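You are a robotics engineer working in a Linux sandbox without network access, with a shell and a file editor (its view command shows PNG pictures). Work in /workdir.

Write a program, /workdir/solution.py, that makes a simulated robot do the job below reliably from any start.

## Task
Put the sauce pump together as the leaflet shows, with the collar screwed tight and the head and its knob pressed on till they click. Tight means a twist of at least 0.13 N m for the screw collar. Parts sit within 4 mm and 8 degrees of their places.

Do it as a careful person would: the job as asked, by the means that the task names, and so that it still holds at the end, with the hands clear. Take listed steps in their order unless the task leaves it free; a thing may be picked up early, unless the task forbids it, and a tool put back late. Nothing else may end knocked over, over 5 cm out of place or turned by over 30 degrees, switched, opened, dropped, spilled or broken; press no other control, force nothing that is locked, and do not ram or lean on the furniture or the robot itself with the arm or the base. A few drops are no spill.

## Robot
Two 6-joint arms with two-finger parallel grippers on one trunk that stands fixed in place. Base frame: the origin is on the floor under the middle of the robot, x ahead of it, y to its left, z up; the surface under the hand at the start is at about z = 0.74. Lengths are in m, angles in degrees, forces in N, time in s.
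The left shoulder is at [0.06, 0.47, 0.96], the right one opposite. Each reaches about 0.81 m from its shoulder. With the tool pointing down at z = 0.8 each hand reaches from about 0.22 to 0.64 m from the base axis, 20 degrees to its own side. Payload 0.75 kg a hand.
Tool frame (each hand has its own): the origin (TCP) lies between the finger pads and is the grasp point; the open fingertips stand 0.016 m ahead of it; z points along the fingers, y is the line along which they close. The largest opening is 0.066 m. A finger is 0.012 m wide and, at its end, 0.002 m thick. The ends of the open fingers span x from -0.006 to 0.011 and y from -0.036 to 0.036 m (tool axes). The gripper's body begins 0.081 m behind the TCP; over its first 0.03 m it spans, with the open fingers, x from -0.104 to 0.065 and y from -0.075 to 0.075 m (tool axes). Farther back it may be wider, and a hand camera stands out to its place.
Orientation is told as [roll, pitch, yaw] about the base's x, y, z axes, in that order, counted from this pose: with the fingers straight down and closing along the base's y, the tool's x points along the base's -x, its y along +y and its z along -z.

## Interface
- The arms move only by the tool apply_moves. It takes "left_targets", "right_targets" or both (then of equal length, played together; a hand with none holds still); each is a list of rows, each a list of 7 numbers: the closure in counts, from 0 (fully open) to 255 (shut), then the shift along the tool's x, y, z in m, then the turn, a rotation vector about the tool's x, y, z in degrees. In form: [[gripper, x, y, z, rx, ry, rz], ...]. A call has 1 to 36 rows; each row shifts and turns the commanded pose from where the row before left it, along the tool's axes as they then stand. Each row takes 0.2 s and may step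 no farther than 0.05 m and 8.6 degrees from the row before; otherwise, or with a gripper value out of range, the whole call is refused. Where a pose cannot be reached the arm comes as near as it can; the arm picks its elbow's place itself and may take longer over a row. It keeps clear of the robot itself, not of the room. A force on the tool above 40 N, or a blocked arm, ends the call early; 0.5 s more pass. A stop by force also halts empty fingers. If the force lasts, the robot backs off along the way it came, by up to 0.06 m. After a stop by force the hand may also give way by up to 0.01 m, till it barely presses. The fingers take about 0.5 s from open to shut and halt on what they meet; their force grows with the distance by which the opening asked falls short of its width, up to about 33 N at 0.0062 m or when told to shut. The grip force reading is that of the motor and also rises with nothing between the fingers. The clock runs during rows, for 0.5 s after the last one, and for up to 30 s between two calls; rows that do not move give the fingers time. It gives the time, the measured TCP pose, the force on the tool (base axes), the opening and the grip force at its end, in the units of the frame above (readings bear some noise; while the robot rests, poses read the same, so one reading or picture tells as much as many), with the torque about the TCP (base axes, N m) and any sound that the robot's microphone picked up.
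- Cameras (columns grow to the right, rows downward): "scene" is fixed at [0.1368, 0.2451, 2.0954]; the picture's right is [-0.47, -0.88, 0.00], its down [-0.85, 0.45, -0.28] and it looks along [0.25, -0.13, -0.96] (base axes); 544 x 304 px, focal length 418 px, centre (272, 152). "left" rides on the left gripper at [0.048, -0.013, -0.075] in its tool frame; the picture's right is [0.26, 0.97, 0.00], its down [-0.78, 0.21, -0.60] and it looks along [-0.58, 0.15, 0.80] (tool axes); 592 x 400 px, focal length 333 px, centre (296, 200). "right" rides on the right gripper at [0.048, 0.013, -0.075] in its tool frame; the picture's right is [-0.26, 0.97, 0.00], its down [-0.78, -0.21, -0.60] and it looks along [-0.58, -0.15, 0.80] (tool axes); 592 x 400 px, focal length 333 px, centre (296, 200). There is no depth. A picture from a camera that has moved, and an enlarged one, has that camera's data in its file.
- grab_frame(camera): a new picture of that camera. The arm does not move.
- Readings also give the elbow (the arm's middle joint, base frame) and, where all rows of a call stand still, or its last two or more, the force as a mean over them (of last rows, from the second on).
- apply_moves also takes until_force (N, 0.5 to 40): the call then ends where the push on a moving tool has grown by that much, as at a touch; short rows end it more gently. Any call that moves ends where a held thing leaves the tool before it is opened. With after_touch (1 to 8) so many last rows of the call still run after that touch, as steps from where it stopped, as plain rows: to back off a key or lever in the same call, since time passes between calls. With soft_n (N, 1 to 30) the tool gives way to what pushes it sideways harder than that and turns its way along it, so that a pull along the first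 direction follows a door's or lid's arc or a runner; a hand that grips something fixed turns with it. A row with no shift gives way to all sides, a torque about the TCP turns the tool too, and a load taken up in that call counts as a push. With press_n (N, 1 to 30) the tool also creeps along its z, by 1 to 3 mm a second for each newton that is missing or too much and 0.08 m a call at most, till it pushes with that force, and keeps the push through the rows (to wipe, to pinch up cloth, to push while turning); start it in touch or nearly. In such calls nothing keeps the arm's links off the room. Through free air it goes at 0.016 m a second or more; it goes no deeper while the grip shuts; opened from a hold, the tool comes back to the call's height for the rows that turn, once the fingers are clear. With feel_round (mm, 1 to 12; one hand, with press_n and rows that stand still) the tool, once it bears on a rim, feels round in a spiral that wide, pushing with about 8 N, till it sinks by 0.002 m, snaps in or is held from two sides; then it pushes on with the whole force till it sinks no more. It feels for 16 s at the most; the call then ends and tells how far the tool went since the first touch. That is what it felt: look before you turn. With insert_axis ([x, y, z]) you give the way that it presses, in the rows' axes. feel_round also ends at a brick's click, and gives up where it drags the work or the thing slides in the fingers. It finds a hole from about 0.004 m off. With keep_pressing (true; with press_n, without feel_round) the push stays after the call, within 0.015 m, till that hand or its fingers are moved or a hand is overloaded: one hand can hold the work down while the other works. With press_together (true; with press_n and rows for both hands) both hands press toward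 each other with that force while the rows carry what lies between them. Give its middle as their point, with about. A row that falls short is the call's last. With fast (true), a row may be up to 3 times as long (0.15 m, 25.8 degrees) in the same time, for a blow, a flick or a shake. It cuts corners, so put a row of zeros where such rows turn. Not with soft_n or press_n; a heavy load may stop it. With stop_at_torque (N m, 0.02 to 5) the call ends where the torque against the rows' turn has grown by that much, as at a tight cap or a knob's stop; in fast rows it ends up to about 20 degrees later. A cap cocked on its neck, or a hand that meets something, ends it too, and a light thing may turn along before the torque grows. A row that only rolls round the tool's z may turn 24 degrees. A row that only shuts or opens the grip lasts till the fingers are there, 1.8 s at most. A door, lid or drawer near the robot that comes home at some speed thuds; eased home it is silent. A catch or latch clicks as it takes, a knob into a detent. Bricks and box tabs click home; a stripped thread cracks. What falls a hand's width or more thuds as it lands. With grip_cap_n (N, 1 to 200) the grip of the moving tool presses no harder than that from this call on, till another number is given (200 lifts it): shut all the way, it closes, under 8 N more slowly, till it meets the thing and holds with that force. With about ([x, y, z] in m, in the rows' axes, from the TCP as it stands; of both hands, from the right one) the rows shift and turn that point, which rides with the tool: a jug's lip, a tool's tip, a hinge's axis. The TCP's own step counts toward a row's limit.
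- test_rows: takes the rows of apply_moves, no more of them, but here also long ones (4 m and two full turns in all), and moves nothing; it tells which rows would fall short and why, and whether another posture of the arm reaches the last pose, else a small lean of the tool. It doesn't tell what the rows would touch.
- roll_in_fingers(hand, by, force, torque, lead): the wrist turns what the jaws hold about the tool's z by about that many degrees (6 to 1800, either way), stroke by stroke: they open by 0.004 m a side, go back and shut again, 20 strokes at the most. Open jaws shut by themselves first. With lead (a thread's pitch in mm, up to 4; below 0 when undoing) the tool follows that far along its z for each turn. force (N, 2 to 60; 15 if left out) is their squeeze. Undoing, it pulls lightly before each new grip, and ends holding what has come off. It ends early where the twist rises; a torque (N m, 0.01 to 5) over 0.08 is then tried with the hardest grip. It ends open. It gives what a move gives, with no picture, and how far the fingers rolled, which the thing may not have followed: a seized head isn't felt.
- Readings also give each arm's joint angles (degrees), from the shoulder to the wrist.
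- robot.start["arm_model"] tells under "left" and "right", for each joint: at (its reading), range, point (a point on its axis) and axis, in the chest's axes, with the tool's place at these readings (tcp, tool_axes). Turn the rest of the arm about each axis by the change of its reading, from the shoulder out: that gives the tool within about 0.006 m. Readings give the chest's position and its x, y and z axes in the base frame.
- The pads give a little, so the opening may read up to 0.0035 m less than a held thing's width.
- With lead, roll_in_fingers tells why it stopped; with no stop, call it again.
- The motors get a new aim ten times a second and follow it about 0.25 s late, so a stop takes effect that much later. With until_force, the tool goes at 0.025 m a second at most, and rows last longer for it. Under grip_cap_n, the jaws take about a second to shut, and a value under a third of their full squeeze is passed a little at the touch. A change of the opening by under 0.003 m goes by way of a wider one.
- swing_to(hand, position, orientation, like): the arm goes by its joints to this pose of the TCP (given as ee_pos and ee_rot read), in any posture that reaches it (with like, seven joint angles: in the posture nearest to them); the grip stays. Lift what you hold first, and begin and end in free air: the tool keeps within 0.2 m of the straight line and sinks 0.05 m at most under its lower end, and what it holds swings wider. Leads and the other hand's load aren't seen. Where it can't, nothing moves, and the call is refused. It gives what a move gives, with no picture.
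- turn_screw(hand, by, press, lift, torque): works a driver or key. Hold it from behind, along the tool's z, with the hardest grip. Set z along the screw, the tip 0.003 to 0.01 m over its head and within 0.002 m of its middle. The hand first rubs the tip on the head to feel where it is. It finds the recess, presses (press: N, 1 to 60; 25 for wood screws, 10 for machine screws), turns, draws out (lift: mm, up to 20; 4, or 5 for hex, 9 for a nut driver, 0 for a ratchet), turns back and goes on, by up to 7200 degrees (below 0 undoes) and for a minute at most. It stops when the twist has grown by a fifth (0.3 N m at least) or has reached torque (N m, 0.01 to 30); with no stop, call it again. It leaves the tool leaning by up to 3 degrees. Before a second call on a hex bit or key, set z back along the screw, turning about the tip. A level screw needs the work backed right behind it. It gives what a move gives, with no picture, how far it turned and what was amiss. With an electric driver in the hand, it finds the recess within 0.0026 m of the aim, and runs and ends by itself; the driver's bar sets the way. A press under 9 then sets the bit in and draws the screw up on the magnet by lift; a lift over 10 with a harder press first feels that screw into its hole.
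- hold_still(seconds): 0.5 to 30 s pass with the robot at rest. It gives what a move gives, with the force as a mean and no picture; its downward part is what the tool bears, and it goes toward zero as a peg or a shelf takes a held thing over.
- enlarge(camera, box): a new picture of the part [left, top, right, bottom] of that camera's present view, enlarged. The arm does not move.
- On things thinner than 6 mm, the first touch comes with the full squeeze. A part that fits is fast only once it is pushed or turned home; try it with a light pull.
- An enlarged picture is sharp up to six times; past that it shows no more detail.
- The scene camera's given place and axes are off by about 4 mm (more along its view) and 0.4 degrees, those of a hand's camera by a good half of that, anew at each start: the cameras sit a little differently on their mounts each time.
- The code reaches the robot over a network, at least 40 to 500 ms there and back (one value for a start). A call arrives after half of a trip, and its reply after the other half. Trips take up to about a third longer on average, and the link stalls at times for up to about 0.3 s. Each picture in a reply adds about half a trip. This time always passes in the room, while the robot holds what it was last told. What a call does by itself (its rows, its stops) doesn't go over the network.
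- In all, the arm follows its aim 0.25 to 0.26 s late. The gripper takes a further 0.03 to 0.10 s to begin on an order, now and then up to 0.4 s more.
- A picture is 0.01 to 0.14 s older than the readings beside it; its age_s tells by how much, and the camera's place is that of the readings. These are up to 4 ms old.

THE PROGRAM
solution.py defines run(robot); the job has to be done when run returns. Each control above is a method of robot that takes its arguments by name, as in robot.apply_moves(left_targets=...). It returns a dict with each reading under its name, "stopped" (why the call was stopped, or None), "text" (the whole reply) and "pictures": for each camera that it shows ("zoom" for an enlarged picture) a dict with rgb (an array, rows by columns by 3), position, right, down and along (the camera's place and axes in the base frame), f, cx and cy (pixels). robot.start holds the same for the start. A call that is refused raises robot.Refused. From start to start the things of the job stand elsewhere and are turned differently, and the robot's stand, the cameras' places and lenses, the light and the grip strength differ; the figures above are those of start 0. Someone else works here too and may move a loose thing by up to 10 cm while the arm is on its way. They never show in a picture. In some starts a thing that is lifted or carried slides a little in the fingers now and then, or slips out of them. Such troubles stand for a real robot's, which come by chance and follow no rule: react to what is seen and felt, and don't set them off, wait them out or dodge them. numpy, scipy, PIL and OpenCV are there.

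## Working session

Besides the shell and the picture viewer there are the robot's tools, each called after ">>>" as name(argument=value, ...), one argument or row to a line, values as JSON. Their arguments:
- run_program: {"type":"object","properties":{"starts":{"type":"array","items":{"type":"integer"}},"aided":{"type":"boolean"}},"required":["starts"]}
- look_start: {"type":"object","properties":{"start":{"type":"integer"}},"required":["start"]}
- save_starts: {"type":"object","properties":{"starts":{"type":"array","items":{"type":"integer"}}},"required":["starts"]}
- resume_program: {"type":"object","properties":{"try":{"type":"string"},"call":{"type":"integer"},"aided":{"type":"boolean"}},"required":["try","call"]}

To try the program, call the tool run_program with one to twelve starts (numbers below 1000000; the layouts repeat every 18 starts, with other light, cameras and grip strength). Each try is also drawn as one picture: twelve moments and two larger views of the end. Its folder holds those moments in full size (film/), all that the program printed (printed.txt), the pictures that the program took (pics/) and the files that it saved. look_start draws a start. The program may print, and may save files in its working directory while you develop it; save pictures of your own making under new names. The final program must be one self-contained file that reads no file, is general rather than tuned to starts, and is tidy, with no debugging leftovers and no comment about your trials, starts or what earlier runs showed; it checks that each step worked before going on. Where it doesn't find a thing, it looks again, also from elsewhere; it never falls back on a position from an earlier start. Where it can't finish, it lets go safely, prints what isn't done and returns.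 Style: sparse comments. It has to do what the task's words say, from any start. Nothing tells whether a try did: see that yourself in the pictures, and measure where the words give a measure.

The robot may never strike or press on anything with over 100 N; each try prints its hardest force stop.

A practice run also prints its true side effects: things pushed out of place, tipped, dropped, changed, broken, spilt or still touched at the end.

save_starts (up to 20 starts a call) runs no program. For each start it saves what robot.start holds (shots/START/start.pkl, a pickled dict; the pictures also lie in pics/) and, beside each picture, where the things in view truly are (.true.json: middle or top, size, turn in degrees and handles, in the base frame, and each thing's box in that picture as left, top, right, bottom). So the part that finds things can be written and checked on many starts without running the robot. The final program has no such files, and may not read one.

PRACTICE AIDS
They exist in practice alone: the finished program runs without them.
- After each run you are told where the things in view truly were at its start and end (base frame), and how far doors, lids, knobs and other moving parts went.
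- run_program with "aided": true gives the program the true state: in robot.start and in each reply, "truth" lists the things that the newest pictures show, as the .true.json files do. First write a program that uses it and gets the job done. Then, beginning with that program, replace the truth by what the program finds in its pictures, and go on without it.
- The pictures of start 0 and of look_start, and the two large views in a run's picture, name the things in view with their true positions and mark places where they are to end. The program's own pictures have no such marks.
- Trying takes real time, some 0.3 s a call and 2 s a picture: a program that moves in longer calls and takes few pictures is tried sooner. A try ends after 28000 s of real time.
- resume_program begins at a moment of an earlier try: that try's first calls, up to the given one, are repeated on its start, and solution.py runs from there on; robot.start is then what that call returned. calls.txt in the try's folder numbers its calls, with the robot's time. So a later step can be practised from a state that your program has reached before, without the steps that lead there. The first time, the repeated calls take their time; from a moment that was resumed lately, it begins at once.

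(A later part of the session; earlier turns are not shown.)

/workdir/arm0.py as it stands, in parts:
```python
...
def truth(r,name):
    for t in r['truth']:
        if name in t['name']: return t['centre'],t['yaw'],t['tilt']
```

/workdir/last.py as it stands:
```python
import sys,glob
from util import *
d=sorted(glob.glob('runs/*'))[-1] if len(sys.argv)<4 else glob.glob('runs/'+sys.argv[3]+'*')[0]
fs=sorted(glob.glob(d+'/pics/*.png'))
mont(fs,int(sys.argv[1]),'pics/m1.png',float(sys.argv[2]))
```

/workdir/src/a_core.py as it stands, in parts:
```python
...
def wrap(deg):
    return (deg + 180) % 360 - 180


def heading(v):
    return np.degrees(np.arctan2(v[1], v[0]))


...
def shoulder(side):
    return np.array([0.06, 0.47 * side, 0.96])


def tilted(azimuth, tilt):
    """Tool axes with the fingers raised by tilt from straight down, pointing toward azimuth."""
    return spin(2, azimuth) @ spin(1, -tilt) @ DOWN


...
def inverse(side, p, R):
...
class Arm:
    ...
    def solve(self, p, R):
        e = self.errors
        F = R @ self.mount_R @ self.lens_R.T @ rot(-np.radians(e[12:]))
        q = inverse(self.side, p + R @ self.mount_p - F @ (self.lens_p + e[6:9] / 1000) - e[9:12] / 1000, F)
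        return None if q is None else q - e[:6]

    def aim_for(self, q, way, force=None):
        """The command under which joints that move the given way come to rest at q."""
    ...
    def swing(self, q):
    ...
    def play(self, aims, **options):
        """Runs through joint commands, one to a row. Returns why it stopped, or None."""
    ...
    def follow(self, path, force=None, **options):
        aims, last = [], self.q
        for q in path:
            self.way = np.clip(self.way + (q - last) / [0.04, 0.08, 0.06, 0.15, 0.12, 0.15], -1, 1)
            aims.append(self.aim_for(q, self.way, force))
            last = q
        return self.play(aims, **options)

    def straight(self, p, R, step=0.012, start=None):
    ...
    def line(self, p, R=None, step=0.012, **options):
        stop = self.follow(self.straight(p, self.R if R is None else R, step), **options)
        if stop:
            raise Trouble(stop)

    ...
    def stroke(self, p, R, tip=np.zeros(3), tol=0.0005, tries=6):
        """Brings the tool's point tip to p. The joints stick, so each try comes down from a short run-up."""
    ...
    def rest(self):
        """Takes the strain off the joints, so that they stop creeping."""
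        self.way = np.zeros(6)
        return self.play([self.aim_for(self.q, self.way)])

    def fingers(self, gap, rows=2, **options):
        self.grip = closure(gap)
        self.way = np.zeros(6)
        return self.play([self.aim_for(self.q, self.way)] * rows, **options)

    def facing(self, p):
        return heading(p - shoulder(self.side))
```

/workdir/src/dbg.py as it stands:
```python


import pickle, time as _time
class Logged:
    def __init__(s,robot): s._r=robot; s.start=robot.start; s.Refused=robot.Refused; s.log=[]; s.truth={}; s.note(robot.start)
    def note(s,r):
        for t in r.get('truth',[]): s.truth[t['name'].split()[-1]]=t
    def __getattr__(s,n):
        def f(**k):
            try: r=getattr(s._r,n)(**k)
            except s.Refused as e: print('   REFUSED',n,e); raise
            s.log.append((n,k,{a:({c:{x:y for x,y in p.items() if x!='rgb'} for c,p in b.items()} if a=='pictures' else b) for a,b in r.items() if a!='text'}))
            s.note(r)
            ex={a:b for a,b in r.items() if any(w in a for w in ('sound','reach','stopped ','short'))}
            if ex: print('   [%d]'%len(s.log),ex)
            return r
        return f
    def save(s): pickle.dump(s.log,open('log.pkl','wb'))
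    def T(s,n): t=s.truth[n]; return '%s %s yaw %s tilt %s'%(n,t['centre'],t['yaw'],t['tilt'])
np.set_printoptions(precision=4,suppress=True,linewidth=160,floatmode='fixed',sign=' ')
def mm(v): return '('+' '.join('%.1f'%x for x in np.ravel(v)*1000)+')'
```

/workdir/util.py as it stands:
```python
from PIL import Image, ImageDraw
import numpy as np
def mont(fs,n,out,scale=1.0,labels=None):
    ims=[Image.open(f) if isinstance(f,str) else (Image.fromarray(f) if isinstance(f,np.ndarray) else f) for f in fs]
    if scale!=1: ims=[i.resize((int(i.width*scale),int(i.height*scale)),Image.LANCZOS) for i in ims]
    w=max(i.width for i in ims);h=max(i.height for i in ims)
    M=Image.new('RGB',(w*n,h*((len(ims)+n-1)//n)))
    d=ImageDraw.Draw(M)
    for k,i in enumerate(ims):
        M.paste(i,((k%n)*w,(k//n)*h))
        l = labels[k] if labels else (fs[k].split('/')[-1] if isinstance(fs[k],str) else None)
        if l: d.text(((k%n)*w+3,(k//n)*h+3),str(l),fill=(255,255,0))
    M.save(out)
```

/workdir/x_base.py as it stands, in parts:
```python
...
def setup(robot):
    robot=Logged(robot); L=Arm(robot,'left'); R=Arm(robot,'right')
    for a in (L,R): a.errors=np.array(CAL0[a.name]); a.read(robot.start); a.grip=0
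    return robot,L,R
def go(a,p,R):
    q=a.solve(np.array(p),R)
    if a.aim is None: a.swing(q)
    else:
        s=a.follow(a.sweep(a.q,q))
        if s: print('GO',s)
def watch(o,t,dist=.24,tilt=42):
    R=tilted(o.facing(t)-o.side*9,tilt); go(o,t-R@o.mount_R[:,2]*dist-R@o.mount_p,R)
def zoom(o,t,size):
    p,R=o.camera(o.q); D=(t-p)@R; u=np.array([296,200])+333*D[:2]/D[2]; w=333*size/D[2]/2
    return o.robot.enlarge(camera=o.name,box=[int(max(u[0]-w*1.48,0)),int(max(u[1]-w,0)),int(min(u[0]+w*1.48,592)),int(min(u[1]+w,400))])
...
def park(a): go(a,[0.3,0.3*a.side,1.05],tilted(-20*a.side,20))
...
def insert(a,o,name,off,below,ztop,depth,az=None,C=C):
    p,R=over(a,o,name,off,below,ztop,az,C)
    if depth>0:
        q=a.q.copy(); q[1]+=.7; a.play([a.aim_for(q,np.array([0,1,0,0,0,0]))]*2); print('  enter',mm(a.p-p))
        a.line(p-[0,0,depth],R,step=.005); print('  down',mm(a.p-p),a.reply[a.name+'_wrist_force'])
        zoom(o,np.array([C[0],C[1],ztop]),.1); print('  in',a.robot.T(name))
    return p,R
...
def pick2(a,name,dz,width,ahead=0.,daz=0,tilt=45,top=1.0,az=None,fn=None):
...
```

View /workdir/pics/m1.png

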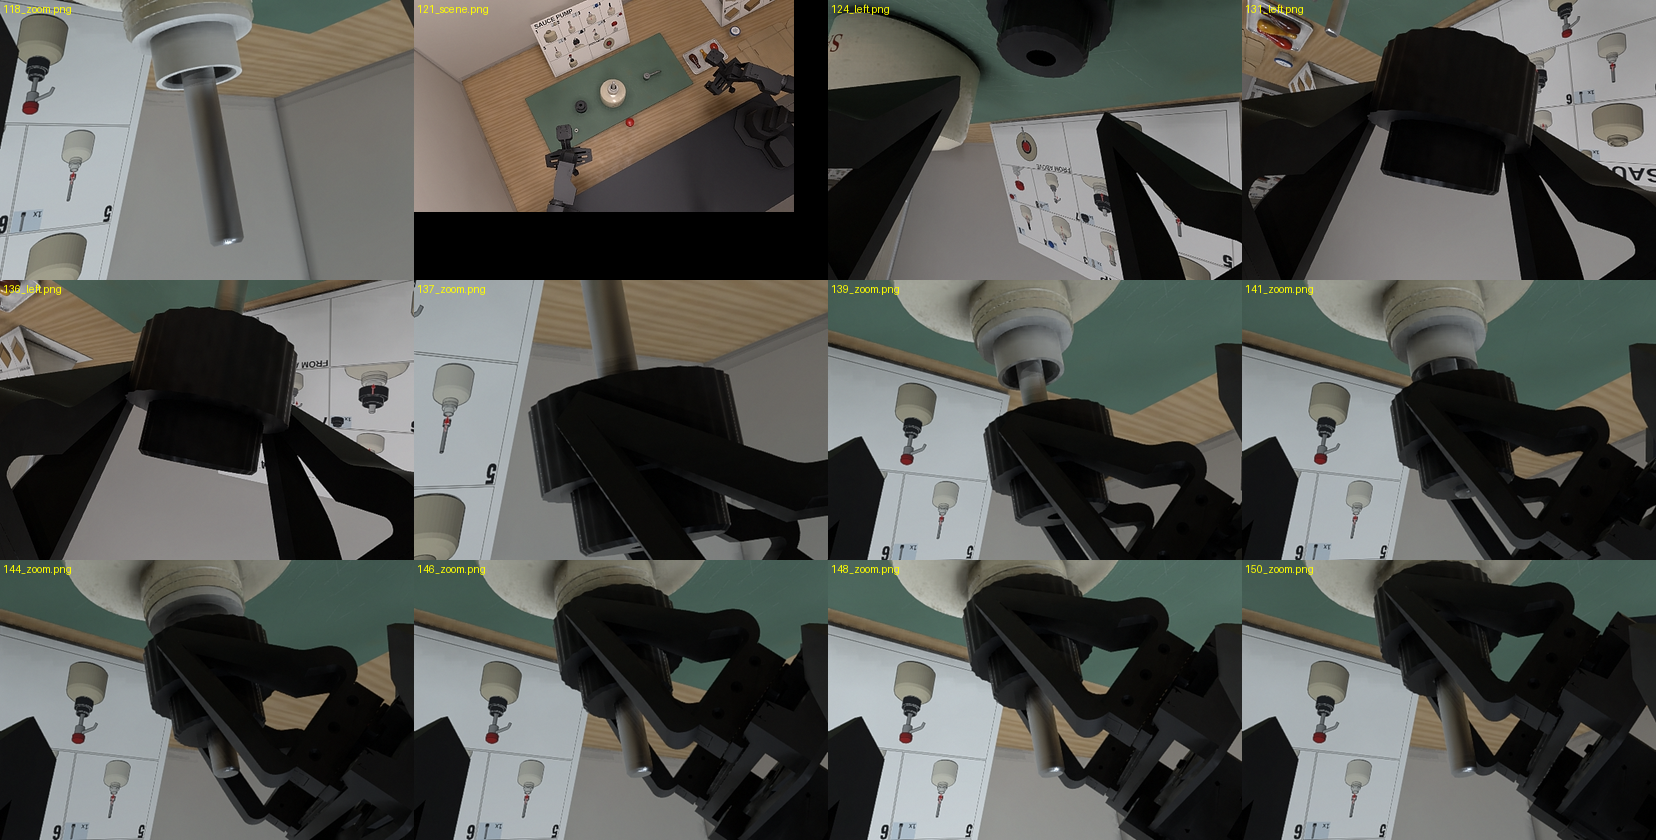

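```bash
cd /workdir && tail -2 runs/017_start0/calls.txt && cat > an7.py <<'E'
import sys; sys.path.insert(0,'src')
from a_core import *
np.set_printoptions(precision=0,suppress=True,linewidth=160)
for c in ([.505,.01],[.555,.01],[.505,.11],[.505,.21]):
  for tilt in (25,35,45,55):
    print(c,tilt)
    for d in (-60,-45,-30,-15,0):
        g=np.array(c+[.865]); R=tilted(heading(g-shoulder(1))+d,tilt); q=inverse(1,g-.004*R[:,2],R); print('   ',d,q,end='')
    print()
E
python3 an7.py
```

```text
122 189.0 s apply_moves
123 189.2 s enlarge
[0.505, 0.01] 25
    -60 None    -45 [ 40.  57.  38.  20.  70. -56.]    -30 [ 42.  51.  49.  16.  60. -40.]    -15 [ 44.  48.  54.   9.  54. -21.]    0 [46. 48. 56. -0. 52.  0.]
[0.505, 0.01] 35
    -60 [ 36.  61.  33.  34.  75. -76.]    -45 [ 38.  51.  52.  33.  59. -66.]    -30 [ 40.  46.  62.  28.  46. -51.]    -15 [ 43.  43.  68.  18.  37. -29.]    0 [46. 42. 70. -0. 33. -0.]
[0.505, 0.01] 45
    -60 [ 34.  58.  43.  46.  70. -85.]    -45 [ 35.  49.  61.  48.  52. -80.]    -30 [ 38.  43.  72.  47.  36. -70.]    -15 [ 42.  40.  79.  37.  23. -49.]    0 [46. 39. 81.  0. 16. -0.]
[0.505, 0.01] 55
    -60 [ 31.  58.  48.  58.  68. -95.]    -45 [ 33.  49.  67.  65.  50. -96.]    -30 [ 36.  43.  79.  73.  33. -96.]    -15 [ 41.  39.  86.  85.  16. -97.]    0 [  46.   38.   89. -180.    1.  180.]
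[0.555, 0.01] 25
    -60 None    -45 None    -30 None    -15 [ 41.  62.  28.   8.  66. -19.]    0 [43. 60. 32. -0. 63.  0.]
[0.555, 0.01] 35
    -60 None    -45 [ 35.  66.  22.  29.  71. -58.]    -30 [ 37.  56.  44.  25.  54. -46.]    -15 [ 40.  51.  52.  15.  44. -26.]    0 [43. 50. 55.  0. 41.  0.]
[0.555, 0.01] 45
    -60 None    -45 [ 33.  59.  42.  43.  58. -72.]    -30 [ 35.  51.  57.  41.  41. -62.]    -15 [ 39.  47.  65.  30.  28. -40.]    0 [43. 45. 68. -0. 22.  0.]
[0.555, 0.01] 55
    -60 None    -45 [ 31.  57.  51.  59.  53. -87.]    -30 [ 34.  49.  66.  64.  35. -85.]    -15 [ 38.  45.  74.  66.  18. -77.]    0 [43. 44. 77. -0.  4.  0.]
[0.505, 0.11] 25
    -60 [ 31.  43.  64.  26.  65. -77.]    -45 [ 32.  39.  72.  24.  56. -63.]    -30 [ 34.  36.  78.  19.  47. -46.]    -15 [ 36.  34.  81.  11.  42. -24.]    0 [39. 33. 82.  0. 40.  0.]
[0.505, 0.11] 35
    -60 [ 28.  42.  70.  38.  62. -88.]    -45 [ 29.  37.  80.  38.  49. -77.]    -30 [ 32.  33.  87.  35.  37. -61.]    -15 [ 35.  31.  91.  24.  27. -37.]    0 [39. 30. 92.  0. 23. -0.]
[0.505, 0.11] 45
    -60 [ 25.  42.  74.  51.  61. -99.]    -45 [ 27.  36.  85.  56.  46. -94.]    -30 [ 30.  32.  94.  60.  31. -86.]    -15 [ 34.  29.  99.  58.  16. -71.]    0 [ 39.  28. 101.   0.   6.  -0.]
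[0.505, 0.11] 55
    -60 [  22.   44.   77.   64.   63. -110.]    -45 [  24.   37.   90.   73.   47. -111.]    -30 [  28.   32.   99.   88.   33. -114.]    -15 [  33.   29.  105.  113.   19. -127.]    0 [  39.   28.  107. -180.   10. -180.]
[0.505, 0.21] 25
    -60 [ 21.  32.  84.  28.  57. -83.]    -45 [ 23.  29.  90.  27.  48. -68.]    -30 [ 25.  26.  95.  22.  41. -50.]    -15 [ 27.  24.  98.  13.  35. -27.]    0 [30. 24. 99.  0. 33. -0.]
[0.505, 0.21] 35
    -60 [ 18.  32.  89.  41.  56. -95.]    -45 [ 19.  27.  96.  43.  44. -85.]    -30 [ 22.  24. 102.  42.  32. -70.]    -15 [ 26.  22. 106.  31.  21. -45.]    0 [ 30.  21. 107.   0.  17.  -0.]
[0.505, 0.21] 45
    -60 [  15.   33.   92.   55.   57. -108.]    -45 [  16.   28.  101.   62.   43. -104.]    -30 [ 20.  24. 109.  71.  29. -99.]    -15 [ 25.  21. 113.  80.  15. -95.]    0 [ 30.  20. 115.   0.   0.  -0.]
[0.505, 0.21] 55
    -60 [  12.   35.   94.   67.   61. -119.]    -45 [  14.   29.  105.   79.   47. -121.]    -30 [  18.   25.  113.   97.   34. -127.]    -15 [  23.   22.  119.  127.   23. -142.]    0 [  30.   21.  121.  180.   17. -180.]
```

```bash
cd /workdir && cat > x4.py <<'E'
def arc(a,g,a0,a1,tilt,dz=0,step=6,ahead=.004):
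    n=int(abs(a1-a0)/step)+1; out=[]
    for k in range(1,n+1):
        R=tilted(a0+(a1-a0)*k/n,tilt); out.append(a.solve(g+[0,0,dz*k/n]-R[:,2]*ahead,R))
    return out
def run(robot):
    robot,L,R=setup(robot); a=L
    try:
        a.grip=255; a.swing(a.q); a.fingers(.066,4); robot.grab_frame(camera='right'); print(robot.T('collar'))
        g=np.array([.507,.009,.868]); f=a.facing(g); T=35; S=42
        Rr=tilted(f,T); a.line(g-Rr[:,2]*.004+[0,0,.014],Rr)
        last=f
        for k in range(10):
            g[2]=robot.truth['collar']['centre'][2]-.003
            a.follow(arc(a,g+[0,0,.014],last,f+S,T,step=8)); Rr=tilted(f+S,T); a.line(g-Rr[:,2]*.004,Rr,step=.005)
            e0=mm(a.p+a.R[:,2]*.004-g)
            a.fingers(0,3); m0=a.reply['left_moment']; robot.grab_frame(camera='left'); print('grip',e0,a.gap,robot.T('collar'))
            s=a.follow(arc(a,g,f+S,f-S,T,dz=-.001),force=np.array([0,0,-3.]))
            robot.grab_frame(camera='left')
            print(k,s,'az %.1f'%wrap(heading(a.R[:,2])-f),mm(a.p+a.R[:,2]*.004-g),a.gap,m0,a.reply['left_moment'],a.reply['left_wrist_force'],robot.T('collar'),robot.T('crock'),len(robot.log))
            a.fingers(.066,3); a.line(a.p+[0,0,.014]); last=f-S
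            if abs(robot.truth['crock']['yaw']+90)>5: break
    finally: robot.save()
E
cat src/a_core.py src/dbg.py x_base.py x4.py > solution.py
```

```text
(no output)
```

>>> resume_program(
  try="017_start0",
  call=123,
  aided=true,
)

```text
start 0: the program ran to its end; ended at 230 s after 28 calls; force stops 0; side effects: none; picture: runs/018_start0/film.png
truly, at the start (base frame, m): pump barrel middle [0.628, -0.06, 0.806], turned 132.0 degrees; valve ball middle [0.549, 0.345, 0.758], turned -34.0 degrees; pump spring middle [0.343, 0.125, 0.77], turned -33.0 degrees; pump plunger middle [0.535, 0.25, 0.8], turned -90.0 degrees; screw collar middle [0.525, 0.169, 0.771], turned -20.0 degrees; pump head middle [0.507, -0.213, 0.768], turned -5.0 degrees; push knob middle [0.353, 0.001, 0.75], turned 101.0 degrees; sauce crock middle [0.505, 0.01, 0.804], turned -90.0 degrees; green prep board middle [0.535, 0.01, 0.749], turned -90.0 degrees; brown drumette middle [0.47, -0.438, 0.758], turned -176.0 degrees
truly, at the end (base frame, m): pump plunger middle [0.504, 0.016, 0.888], turned -68.0 degrees; screw collar middle [0.505, 0.017, 0.868], turned 89.0 degrees; pump head middle [0.508, -0.214, 0.768], turned -5.0 degrees; push knob middle [0.353, 0.001, 0.75], turned 101.0 degrees; sauce crock middle [0.505, 0.017, 0.804], turned -83.0 degrees; green prep board middle [0.536, 0.009, 0.749], turned -90.0 degrees; leaflet middle [0.818, -0.001, 0.873], turned -91.0 degrees; brown drumette middle [0.47, -0.438, 0.758], turned -176.0 degrees
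collar [0.506, 0.01, 0.871] yaw -8.0 tilt 0
grip (-0.6 -0.2 -0.5) 0.0545 collar [0.506, 0.01, 0.871] yaw -10.0 tilt 0
0 None az -41.4 (-1.6 0.5 -3.1) 0.0545 [-0.21, -0.11, -0.06] [0.0, 0.27, 0.07] [-3.6, 1.3, 2.8] collar [0.506, 0.011, 0.87] yaw -94.0 tilt 0 crock [0.506, 0.011, 0.804] yaw -89.0 tilt 0 10
grip (-0.2 -0.3 -0.8) 0.0538 collar [0.506, 0.011, 0.87] yaw -97.0 tilt 0
1 None az -42.2 (-2.2 1.7 -3.8) 0.0538 [-0.36, -0.1, -0.09] [-0.08, -0.02, 0.08] [-7.9, 4.9, 3.8] collar [0.505, 0.014, 0.869] yaw 178.0 tilt 0 crock [0.505, 0.014, 0.804] yaw -86.0 tilt 0 18
grip (0.9 1.1 1.9) 0.0527 collar [0.505, 0.013, 0.869] yaw 173.0 tilt 1
2 None az -41.7 (-2.5 1.0 -1.0) 0.0526 [-0.27, 0.11, -0.02] [0.07, 0.36, 0.12] [-6.4, 2.9, 5.3] collar [0.505, 0.017, 0.868] yaw 88.0 tilt 0 crock [0.505, 0.017, 0.804] yaw -83.0 tilt 0 26
```

```bash
cd /workdir && cat > x4.py <<'E'
def arc(a,g,a0,a1,tilt,dz=0,step=6,ahead=.004):
    n=int(abs(a1-a0)/step)+1; out=[]
    for k in range(1,n+1):
        R=tilted(a0+(a1-a0)*k/n,tilt); out.append(a.solve(g+[0,0,dz*k/n]-R[:,2]*ahead,R))
    return out
def run(robot):
    robot,L,R=setup(robot); a=L
    try:
        a.grip=255; a.swing(a.q); a.fingers(.066,4); robot.grab_frame(camera='right'); print(robot.T('collar'))
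        g=np.array([.507,.009,.868]); f=a.facing(g); T=35; S=42
        Rr=tilted(f,T); a.line(g-Rr[:,2]*.004+[0,0,.014],Rr)
        last=f
        for k,(cap,down) in enumerate([(200,10)]*3+[(4,2)]*3+[(8,6)]*3+[(200,10)]*3):
            g=np.array(robot.truth['collar']['centre'])-[0,0,.003]
            a.follow(arc(a,g+[0,0,.014],last,f+S,T,step=8)); Rr=tilted(f+S,T); a.line(g-Rr[:,2]*.004,Rr,step=.005)
            e0=mm(a.p+a.R[:,2]*.004-g)
            a.fingers(0,4,grip_cap_n=cap); m0=a.reply['left_moment']; print('grip',cap,down,e0,a.gap,a.reply['left_gripper_force'])
            s=a.follow(arc(a,g,f+S,f-S,T,dz=-.001),force=np.array([0,0,-down]))
            print(k,s,'az %.1f'%wrap(heading(a.R[:,2])-f),mm(a.p+a.R[:,2]*.004-g),a.gap,m0,a.reply['left_moment'],a.reply['left_wrist_force'])
            a.rest(); a.fingers(.066,3); a.line(a.p+[0,0,.014]); last=f-S
            robot.grab_frame(camera='left'); print('     ',robot.T('collar'),robot.T('crock'),len(robot.log))
            if abs(robot.truth['crock']['yaw']+90)>25: break
    finally: robot.save()
E
cat src/a_core.py src/dbg.py x_base.py x4.py > solution.py
```

```text
(no output)
```

>>> resume_program(
  try="017_start0",
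  call=123,
  aided=true,
)

```text
start 0: the program ran to its end; ended at 329 s after 84 calls; force stops 0; side effects: none; picture: runs/019_start0/film.png
truly, at the start (base frame, m): pump barrel middle [0.628, -0.06, 0.806], turned 132.0 degrees; valve ball middle [0.549, 0.345, 0.758], turned -34.0 degrees; pump spring middle [0.343, 0.125, 0.77], turned -33.0 degrees; pump plunger middle [0.535, 0.25, 0.8], turned -90.0 degrees; screw collar middle [0.525, 0.169, 0.771], turned -20.0 degrees; pump head middle [0.507, -0.213, 0.768], turned -5.0 degrees; push knob middle [0.353, 0.001, 0.75], turned 101.0 degrees; sauce crock middle [0.505, 0.01, 0.804], turned -90.0 degrees; green prep board middle [0.535, 0.01, 0.749], turned -90.0 degrees; brown drumette middle [0.47, -0.438, 0.758], turned -176.0 degrees
truly, at the end (base frame, m): pump plunger middle [0.481, 0.02, 0.888], turned -147.0 degrees; screw collar middle [0.482, 0.02, 0.862], turned -113.0 degrees; pump head middle [0.508, -0.214, 0.768], turned -5.0 degrees; push knob middle [0.353, 0.001, 0.75], turned 101.0 degrees; sauce crock middle [0.482, 0.02, 0.804], turned -160.0 degrees; green prep board middle [0.536, 0.009, 0.749], turned -90.0 degrees; leaflet middle [0.818, -0.001, 0.873], turned -91.0 degrees; brown drumette middle [0.47, -0.438, 0.758], turned -176.0 degrees
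collar [0.506, 0.01, 0.871] yaw -8.0 tilt 0
grip 200 10 (-0.8 -1.0 0.5) 0.0548 33.0
0 None az -40.5 (-7.0 -2.6 -2.1) 0.055 [-0.12, -0.08, -0.06] [0.01, 0.15, 0.08] [-4.5, -4.7, 13.4]
      collar [0.499, 0.009, 0.87] yaw -96.0 tilt 0 crock [0.499, 0.009, 0.804] yaw -97.0 tilt 0 12
grip 200 10 (0.2 -0.4 0.1) 0.055 32.9
1 None az -41.0 (-7.1 -2.0 -3.0) 0.0547 [0.07, -0.02, 0.08] [0.05, 0.35, 0.09] [-4.9, -3.9, 12.9]
      collar [0.492, 0.009, 0.869] yaw 176.0 tilt 0 crock [0.492, 0.009, 0.804] yaw -103.0 tilt 0 20
grip 200 10 (-0.4 -0.7 1.6) 0.0554 32.9
2 None az -40.6 (-5.5 -0.9 -3.2) 0.0549 [-0.12, -0.09, 0.01] [-0.07, 0.08, 0.08] [-5.4, -3.2, 13.0]
      collar [0.487, 0.009, 0.868] yaw 89.0 tilt 0 crock [0.487, 0.009, 0.804] yaw -107.0 tilt 0 28
grip 4 2 (-1.2 -0.6 0.9) 0.0561 5.3
3 None az -41.2 (-0.8 -0.0 -2.6) 0.0557 [0.02, 0.03, 0.02] [-0.04, -0.09, 0.1] [-4.2, 1.6, 1.8]
      collar [0.487, 0.009, 0.867] yaw 3.0 tilt 0 crock [0.487, 0.009, 0.804] yaw -107.0 tilt 0 36
grip 4 2 (-0.3 -0.7 1.2) 0.0558 4.1
4 None az -41.6 (-1.1 -0.6 -1.3) 0.0558 [0.08, -0.04, 0.1] [-0.08, -0.2, 0.09] [-4.1, 1.7, 2.0]
      collar [0.487, 0.009, 0.866] yaw -83.0 tilt 0 crock [0.487, 0.009, 0.804] yaw -107.0 tilt 0 44
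grip 4 2 (-0.2 -1.1 1.0) 0.0556 3.7
5 None az -41.7 (-1.1 -1.5 -0.4) 0.0556 [-0.08, -0.04, -0.06] [-0.02, -0.14, 0.08] [-4.4, 1.9, 2.6]
      collar [0.487, 0.009, 0.865] yaw -172.0 tilt 0 crock [0.487, 0.009, 0.804] yaw -107.0 tilt 0 52
grip 8 6 (-0.3 -1.6 1.6) 0.0557 5.0
6 None az -41.3 (-1.1 1.8 -2.1) 0.056 [-0.12, -0.13, -0.11] [-0.02, -0.04, 0.09] [-5.8, 1.8, 8.2]
      collar [0.487, 0.009, 0.864] yaw 106.0 tilt 0 crock [0.487, 0.009, 0.804] yaw -107.0 tilt 0 60
grip 8 6 (-0.1 -1.0 2.0) 0.0558 9.8
7 None az -40.8 (-0.8 0.7 -1.2) 0.0558 [-0.03, 0.05, -0.02] [-0.07, -0.18, 0.07] [-3.4, -0.4, 7.7]
      collar [0.487, 0.01, 0.863] yaw 19.0 tilt 0 crock [0.487, 0.01, 0.804] yaw -106.0 tilt 0 68
grip 8 6 (0.5 -1.1 2.2) 0.0554 4.9
8 None az -41.1 (-1.4 0.9 -3.7) 0.0563 [-0.05, 0.01, -0.06] [-0.13, -0.01, 0.38] [-1.8, -2.5, 5.0]
      collar [0.486, 0.01, 0.862] yaw -57.0 tilt 0 crock [0.486, 0.01, 0.804] yaw -107.0 tilt 0 76
grip 200 10 (-0.3 -1.1 2.1) 0.0552 33.0
9 None az -41.1 (-4.8 1.5 -3.2) 0.0522 [-0.08, -0.04, -0.02] [-0.15, 0.0, 0.82] [-6.3, -2.0, 12.4]
      collar [0.482, 0.02, 0.862] yaw -113.0 tilt 0 crock [0.482, 0.02, 0.804] yaw -160.0 tilt 0 84
```

```bash
cd /workdir && cat >> x_base.py <<'E'
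def arc(a,g,a0,a1,tilt,dz=0,step=6,ahead=.004):
    n=int(abs(a1-a0)/step)+1; out=[]
    for k in range(1,n+1):
        R=tilted(a0+(a1-a0)*k/n,tilt); out.append(a.solve(g+[0,0,dz*k/n]-R[:,2]*ahead,R))
    return out
E
cat > x4.py <<'E'
def run(robot):
    robot,L,R=setup(robot); a=L
    try:
        a.grip=255; a.swing(a.q); a.fingers(.066,4); robot.grab_frame(camera='right'); print(robot.T('collar'))
        g=np.array([.507,.009,.868]); f=a.facing(g); T=35; S=45
        Rr=tilted(f,T); a.line(g-Rr[:,2]*.004+[0,0,.012],Rr)
        last=f; tight=0
        for k in range(12):
            g=np.array([.506,.01,.868-.001*min(k,9)]); cap,down=6,4
            Rr=tilted(f+S,T)
            a.follow(arc(a,g+[0,0,.012],last,f+S,T,step=8)+a.straight(g-Rr[:,2]*.004,Rr,.005,(g-Rr[:,2]*.004+[0,0,.012],Rr)))
            a.fingers(0,3,grip_cap_n=cap); g0=(a.gap,a.reply['left_gripper_force'])
            s=a.follow(arc(a,g,f+S,f-S,T,dz=-.001),force=np.array([0,0,-down]))
            m=a.reply['left_moment']
            print(k,g0,s,'az %.1f'%wrap(heading(a.R[:,2])-f),mm(a.p+a.R[:,2]*.004-g),a.gap,m,a.reply['left_wrist_force'])
            a.fingers(.066,2); a.line(a.p+[0,0,.012]); last=f-S
            if k in (3,7,8,9,10,11): robot.grab_frame(camera='left'); print('     ',robot.T('collar'),robot.T('crock'),len(robot.log))
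            tight+=m[2]>.25
            if tight==2: break
        a.line(a.p-a.R[:,2]*.05+[0,0,.03]); park(a); print(len(robot.log))
    finally: robot.save()
E
cat src/a_core.py src/dbg.py x_base.py x4.py > solution.py
```

```text
(no output)
```

>>> resume_program(
  try="017_start0",
  call=123,
  aided=true,
)

```text
start 0: the program ran to its end; ended at 328 s after 66 calls; force stops 0; side effects: none; picture: runs/020_start0/film.png
truly, at the start (base frame, m): pump barrel middle [0.628, -0.06, 0.806], turned 132.0 degrees; valve ball middle [0.549, 0.345, 0.758], turned -34.0 degrees; pump spring middle [0.343, 0.125, 0.77], turned -33.0 degrees; pump plunger middle [0.535, 0.25, 0.8], turned -90.0 degrees; screw collar middle [0.525, 0.169, 0.771], turned -20.0 degrees; pump head middle [0.507, -0.213, 0.768], turned -5.0 degrees; push knob middle [0.353, 0.001, 0.75], turned 101.0 degrees; sauce crock middle [0.505, 0.01, 0.804], turned -90.0 degrees; green prep board middle [0.535, 0.01, 0.749], turned -90.0 degrees; brown drumette middle [0.47, -0.438, 0.758], turned -176.0 degrees
truly, at the end (base frame, m): pump plunger middle [0.508, 0.034, 0.888], turned -147.0 degrees; screw collar middle [0.507, 0.033, 0.862], turned -112.0 degrees; pump head middle [0.508, -0.213, 0.768], turned -5.0 degrees; push knob middle [0.353, 0.001, 0.75], turned 101.0 degrees; sauce crock middle [0.507, 0.033, 0.804], turned -162.0 degrees; green prep board middle [0.536, 0.01, 0.749], turned -90.0 degrees; brown drumette middle [0.47, -0.438, 0.758], turned -176.0 degrees; leaflet middle [0.818, -0.001, 0.873], turned -91.0 degrees
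collar [0.506, 0.01, 0.871] yaw -8.0 tilt 0
0 (0.0555, 4.7) None az -43.9 (-0.8 0.6 -3.2) 0.0561 [-0.11, -0.12, 0.04] [-3.7, 0.1, 3.0]
1 (0.0554, 7.9) None az -43.6 (-1.1 -0.2 -2.4) 0.0559 [-0.1, -0.17, 0.05] [-2.1, -2.0, 3.3]
2 (0.0559, 6.4) None az -44.3 (-0.9 1.0 -5.1) 0.0558 [-0.09, -0.28, 0.08] [-3.8, -0.8, 1.6]
3 (0.0556, 5.4) None az -43.6 (-1.0 1.4 -5.0) 0.0561 [-0.07, -0.18, 0.07] [-5.3, 1.2, 2.9]
      collar [0.505, 0.01, 0.867] yaw -12.0 tilt 0 crock [0.505, 0.01, 0.804] yaw -91.0 tilt 0 25
4 (0.0556, 5.6) None az -44.4 (-1.2 1.7 -6.1) 0.0557 [-0.05, -0.21, 0.09] [-5.5, 0.6, 4.1]
5 (0.0554, 8.9) None az -44.1 (-1.5 1.2 -6.3) 0.0559 [-0.05, -0.08, 0.05] [-4.2, -0.9, 2.1]
6 (0.0552, 5.4) None az -44.2 (-1.4 1.4 -5.6) 0.0553 [-0.12, -0.16, 0.1] [-5.9, 1.2, 1.8]
7 (0.0556, 8.1) None az -44.0 (-1.6 1.1 -4.4) 0.0556 [-0.1, -0.06, 0.07] [-5.0, -0.2, 2.7]
      collar [0.505, 0.011, 0.863] yaw -14.0 tilt 0 crock [0.505, 0.011, 0.804] yaw -91.0 tilt 0 46
8 (0.0557, 6.0) None az -44.8 (-6.3 -2.9 -4.3) 0.055 [-0.15, 0.03, 0.4] [-7.7, -0.6, 2.6]
      collar [0.501, 0.013, 0.862] yaw -48.0 tilt 0 crock [0.501, 0.013, 0.804] yaw -98.0 tilt 0 52
9 (0.0537, 6.8) None az -47.2 (-14.1 -5.7 -5.2) 0.0513 [-0.27, -0.02, 0.19] [-16.8, 4.5, 6.3]
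      collar [0.492, 0.022, 0.862] yaw -72.0 tilt 0 crock [0.492, 0.022, 0.804] yaw -121.0 tilt 0 58
10 (0.0504, 6.0) None az -44.5 (0.2 5.0 -5.1) 0.0508 [-0.18, -0.08, 0.33] [-8.2, 4.6, 5.1]
      collar [0.507, 0.033, 0.862] yaw -112.0 tilt 0 crock [0.507, 0.033, 0.804] yaw -162.0 tilt 0 64
66
```

```bash
cd /workdir && cat runs/020_start0/calls.txt | sed -n '160,172p' && cat > x4.py <<'E'
def run(robot):
    robot,L,R=setup(robot); a=L
    try:
        a.grip=255; a.swing(a.q); a.fingers(.066,4); robot.grab_frame(camera='right'); print(robot.T('collar'))
        g=np.array([.507,.009,.868]); f=a.facing(g); T=35; S=45
        Rr=tilted(f,T); a.line(g-Rr[:,2]*.004+[0,0,.012],Rr)
        last=f; tight=0
        for k in range(12):
            g=np.array([.506,.01,.870-.001*min(k,9)]); cap,down=6,4
            Rr=tilted(f+S,T)
            a.follow(arc(a,g+[0,0,.012],last,f+S,T,step=8)+a.straight(g-Rr[:,2]*.004,Rr,.005,(g-Rr[:,2]*.004+[0,0,.012],Rr)))
            a.fingers(0,2,grip_cap_n=cap); g0=(a.gap,a.reply['left_gripper_force'],a.reply['left_moment'])
            s=a.follow(arc(a,g,f+S,f-S,T,dz=-.001,step=6 if k<7 else 2.6),force=np.array([0,0,-down]),stop_at_torque=.17)
            m=a.reply['left_moment']
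            print(k,g0,s,'az %.1f'%wrap(heading(a.R[:,2])-f),mm(a.p+a.R[:,2]*.004-g),a.gap,m,a.reply['left_wrist_force'],a.reply['time'])
            if s: print(a.reply['text'])
            a.fingers(.066,2); a.line(a.p+[0,0,.012]); last=heading(a.R[:,2])
            if k in (3,7,8,9,10,11): robot.grab_frame(camera='left'); print('     ',robot.T('collar'),robot.T('crock'),len(robot.log))
            if k>7 and (s or m[2]>.25): break
        a.line(a.p-a.R[:,2]*.05+[0,0,.03]); park(a); print(len(robot.log))
    finally: robot.save()
E
cat src/a_core.py src/dbg.py x_base.py x4.py > solution.py
```

```text
160 266.8 s apply_moves
161 270.7 s apply_moves
162 271.8 s apply_moves
163 272.9 s apply_moves
164 277.1 s apply_moves
165 278.4 s apply_moves
166 282.3 s apply_moves
167 283.4 s apply_moves
168 284.6 s apply_moves
169 284.8 s grab_frame
170 289.1 s apply_moves
171 290.4 s apply_moves
172 294.4 s apply_moves
```

>>> resume_program(
  try="017_start0",
  call=123,
  aided=true,
)

```text
start 0: the program ran to its end; ended at 314 s after 54 calls; force stops 0; side effects: none; picture: runs/021_start0/film.png
truly, at the start (base frame, m): pump barrel middle [0.628, -0.06, 0.806], turned 132.0 degrees; valve ball middle [0.549, 0.345, 0.758], turned -34.0 degrees; pump spring middle [0.343, 0.125, 0.77], turned -33.0 degrees; pump plunger middle [0.535, 0.25, 0.8], turned -90.0 degrees; screw collar middle [0.525, 0.169, 0.771], turned -20.0 degrees; pump head middle [0.507, -0.213, 0.768], turned -5.0 degrees; push knob middle [0.353, 0.001, 0.75], turned 101.0 degrees; sauce crock middle [0.505, 0.01, 0.804], turned -90.0 degrees; green prep board middle [0.535, 0.01, 0.749], turned -90.0 degrees; brown drumette middle [0.47, -0.438, 0.758], turned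 -176.0 degrees
truly, at the end (base frame, m): pump plunger middle [0.503, 0.016, 0.888], turned -73.0 degrees; screw collar middle [0.504, 0.016, 0.862], turned -37.0 degrees; pump head middle [0.508, -0.213, 0.768], turned -5.0 degrees; push knob middle [0.353, 0.001, 0.75], turned 101.0 degrees; sauce crock middle [0.504, 0.016, 0.804], turned -88.0 degrees; green prep board middle [0.536, 0.01, 0.749], turned -90.0 degrees; brown drumette middle [0.47, -0.438, 0.758], turned -176.0 degrees; leaflet middle [0.818, -0.001, 0.873], turned -91.0 degrees
.871] yaw -8.0 tilt 0
0 (0.0561, 6.6, [-0.11, -0.08, -0.09]) None az -43.9 (-0.8 1.4 -5.9) 0.0561 [-0.1, -0.18, 0.06] [-4.4, -0.8, 2.3] 201.4
1 (0.0561, 6.3, [0.07, 0.01, -0.03]) None az -43.6 (-0.6 1.2 -5.7) 0.056 [-0.14, -0.14, 0.11] [-3.2, -0.3, 1.9] 213.2
2 (0.0557, 5.4, [-0.05, -0.01, -0.09]) None az -43.8 (-0.9 1.0 -5.1) 0.056 [-0.05, -0.16, 0.07] [-4.8, 0.1, 2.7] 224.9
3 (0.0554, 8.4, [0.12, 0.04, 0.07]) None az -43.2 (-0.7 -0.8 -0.1) 0.0554 [-0.05, -0.15, 0.06] [-4.2, -0.9, 4.3] 236.2
      collar [0.505, 0.01, 0.867] yaw -12.0 tilt 0 crock [0.505, 0.01, 0.804] yaw -91.0 tilt 0 25
4 (0.0554, 6.5, [0.04, -0.01, -0.03]) None az -44.6 (-3.2 -0.9 -5.7) 0.0555 [-0.09, -0.16, 0.04] [-4.3, -1.5, 1.7] 249.1
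5 (0.0549, 6.8, [0.01, -0.1, 0.01]) None az -44.0 (-3.0 -1.1 -4.2) 0.0551 [-0.07, -0.1, 0.07] [-6.5, -0.2, 3.2] 261.5
6 (0.0546, 9.0, [-0.08, -0.1, -0.05]) None az -44.1 (-2.6 -0.7 -3.3) 0.0546 [-0.04, -0.14, 0.1] [-6.1, 1.4, 4.8] 273.1
7 (0.0538, 7.3, [0.06, 0.01, -0.01]) None az -45.0 (-2.5 1.1 -5.1) 0.0542 [0.03, -0.09, 0.11] [-8.1, 2.4, 3.9] 289.9
      collar [0.504, 0.016, 0.863] yaw -6.0 tilt 0 crock [0.504, 0.016, 0.804] yaw -87.0 tilt 0 46
   [49] {'stopped in row 20 (left hand)': 'the torque grew by the amount asked; the commanded pose is now the measured one'}
8 (0.0542, 4.5, [0.0, -0.01, -0.01]) stopped in row 20 (left hand): the torque grew by the amount asked; the commanded pose is now the measured one az -1.0 (-0.2 3.6 -4.5) 0.0546 [0.01, 0.09, -0.19] [2.1, -1.7, 0.1] 305.6
time: 305.6
left_ee_pos: [0.5119, 0.0103, 0.8564]
left_ee_rot: [-1.9, -33.1, -44.3]
left_wrist_force: [2.1, -1.7, 0.1]
left_moment: [0.01, 0.09, -0.19]
left_finger_gap: 0.0546
left_gripper_force: 7.4
left_joint angles: [45.0, 45.2, 0.0, 65.4, 2.6, 36.4, -1.6]
left_elbow: [0.2379, 0.2896, 1.1328]
right_ee_pos: [0.413, -0.1052, 0.9751]
right_ee_rot: [6.5, -43.9, 47.3]
right_wrist_force: [-0.6, -0.7, 0.8]
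right_moment: [-0.02, 0.01, -0.03]
right_finger_gap: 0.066
right_gripper_force: 0.0
right_joint angles: [41.9, 8.1, 0.0, 107.6, 26.8, 23.3, -28.9]
right_elbow: [0.1349, -0.4021, 1.2506]
left joints allow a turn about the tool's z of: [170.0, -170.0]
chest position: [0.0002, -0.0002, 0.9599]
chest axes: [[1.0, 0.0, 0.0], [0.0, 1.0, 0.0001], [0.0, -0.0001, 1.0]]
stopped in row 20 (left hand): the torque grew by the amount asked; the commanded pose is now the measured one
      collar [0.504, 0.016, 0.862] yaw -37.0 tilt 0 crock [0.504, 0.016, 0.804] yaw -88.0 tilt 0 52
54
```

```bash
cd /workdir && cat > x5.py <<'E'
def run(robot):
    robot,L,R=setup(robot); a=R
    try:
        park(L); park(R)
        a.fingers(.05,1,grip_cap_n=200)
        def fn(t):
            s=np.radians(t['yaw']-90); return np.array(t['centre'])-.033*np.array([np.cos(s),np.sin(s),0])+[0,0,-.001]
        off=pick2(R,'head',0,.03,.004,tilt=35,az=98,top=1.0,fn=fn)
        assert R.gap>.025
        C1=np.array([.504,.016,.938]); Rr=tilted(15,35); p=C1+[0,0,.017]-Rr@off
        go(a,p+[0,0,.04],Rr); watch(L,C1,tilt=42)
        a.stroke(p+[0,0,.004],Rr); robot.grab_frame(camera='right'); zoom(L,C1,.08); print('over',robot.T('head'),fn(robot.truth['head']),robot.T('plunger'),mm(a.p-p))
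        q=a.q.copy(); q[1]+=.7; a.play([a.aim_for(q,np.array([0,1,0,0,0,0]))]*2); print('  enter',mm(a.p-p))
        zoom(L,C1,.08); print(robot.T('head'),fn(robot.truth['head']),robot.T('plunger'))
        for d,F in ((.010,0),(.014,3),(.016,8),(.018,14),(.018,20),(.018,26)):
            s=a.follow(a.straight(p-[0,0,d],Rr,.004),force=np.array([0,0,-F])); zoom(L,C1,.08)
            print(d,F,s,mm(a.p-p),a.reply['right_wrist_force'],a.gap,robot.T('head'),robot.T('plunger'),robot.T('crock'),a.sounds,len(robot.log))
            if a.sounds: break
    finally: robot.save()
E
cat src/a_core.py src/dbg.py x_base.py x5.py > solution.py
```

```text
(no output)
```

>>> resume_program(
  try="021_start0",
  call=177,
  aided=true,
)

```text
start 0: the program ran to its end; ended at 365 s after 35 calls; force stops 0; side effects: none; picture: runs/022_start0/film.png
truly, at the start (base frame, m): pump barrel middle [0.628, -0.06, 0.806], turned 132.0 degrees; valve ball middle [0.549, 0.345, 0.758], turned -34.0 degrees; pump spring middle [0.343, 0.125, 0.77], turned -33.0 degrees; pump plunger middle [0.535, 0.25, 0.8], turned -90.0 degrees; screw collar middle [0.525, 0.169, 0.771], turned -20.0 degrees; pump head middle [0.507, -0.213, 0.768], turned -5.0 degrees; push knob middle [0.353, 0.001, 0.75], turned 101.0 degrees; sauce crock middle [0.505, 0.01, 0.804], turned -90.0 degrees; green prep board middle [0.535, 0.01, 0.749], turned -90.0 degrees; brown drumette middle [0.47, -0.438, 0.758], turned -176.0 degrees
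truly, at the end (base frame, m): pump plunger middle [0.5, 0.012, 0.888], turned -70.0 degrees; screw collar middle [0.501, 0.012, 0.862], turned -46.0 degrees; pump head middle [0.467, 0.004, 0.939], turned -79.0 degrees; push knob middle [0.353, 0.001, 0.75], turned 101.0 degrees; sauce crock middle [0.501, 0.012, 0.804], turned -96.0 degrees; green prep board middle [0.536, 0.01, 0.749], turned -90.0 degrees; leaflet middle [0.818, -0.001, 0.873], turned -91.0 degrees
head at (0.4 -0.4 0.6) [  18.2474   47.2711   81.1230   50.5803   52.2252 -106.5925]
  gap 0.0282 (0.8 -0.3 0.8)
  lifted head [0.51, -0.214, 0.992] yaw -8.0 tilt 1 [ 0.5112 -0.1819  0.9902] 0.0282
over head [0.472, 0.014, 0.959] yaw -91.0 tilt 0 [ 0.5050  0.0134  0.9580] plunger [0.5, 0.013, 0.888] yaw -82.0 tilt 0 (0.0 -0.2 4.4)
  enter (0.1 0.5 1.0)
head [0.472, 0.014, 0.956] yaw -91.0 tilt 0 [ 0.5050  0.0134  0.9550] plunger [0.501, 0.013, 0.888] yaw -82.0 tilt 0
0.01 0 None (1.1 1.4 1.3) [5.5, 7.2, 5.9] 0.0282 head [0.473, 0.015, 0.955] yaw -91.0 tilt 1 plunger [0.501, 0.013, 0.888] yaw -82.0 tilt 1 crock [0.501, 0.012, 0.804] yaw -96.0 tilt 0  25
0.014 3 None (1.3 1.9 0.5) [2.7, 2.2, 17.3] 0.0282 head [0.473, 0.015, 0.956] yaw -91.0 tilt 1 plunger [0.501, 0.014, 0.888] yaw -82.0 tilt 1 crock [0.501, 0.012, 0.804] yaw -96.0 tilt 0  27
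0.016 8 None (0.2 0.5 -0.8) [5.0, 4.0, 19.8] 0.0282 head [0.473, 0.014, 0.958] yaw -91.0 tilt 5 plunger [0.5, 0.013, 0.888] yaw -82.0 tilt 1 crock [0.501, 0.012, 0.804] yaw -96.0 tilt 0  29
0.018 14 None (-4.6 -1.1 -12.6) [7.3, 4.6, 20.8] 0.0285 head [0.468, 0.013, 0.947] yaw -91.0 tilt 5 plunger [0.5, 0.012, 0.888] yaw -82.0 tilt 1 crock [0.501, 0.012, 0.804] yaw -96.0 tilt 0  31
0.018 20 None (-6.2 -2.4 -18.3) [11.8, 7.8, 25.4] 0.0282 head [0.466, 0.012, 0.941] yaw -92.0 tilt 3 plunger [0.5, 0.012, 0.888] yaw -82.0 tilt 2 crock [0.501, 0.012, 0.804] yaw -96.0 tilt 0  33
   [34] {'stopped in row 2 (right hand)': 'the held thing left the tool; the commanded pose is now the measured one'}
0.018 26 stopped in row 2 (right hand): the held thing left the tool; the commanded pose is now the measured one (-21.9 -5.4 -56.2) [-3.2, -3.1, 2.1] 0.0 head [0.467, 0.004, 0.939] yaw -80.0 tilt 2 plunger [0.5, 0.012, 0.888] yaw -70.0 tilt 2 crock [0.501, 0.012, 0.804] yaw -96.0 tilt 0  35
```

```bash
cd /workdir && python3 last.py 4 0.7
```

```text
(no output)
```

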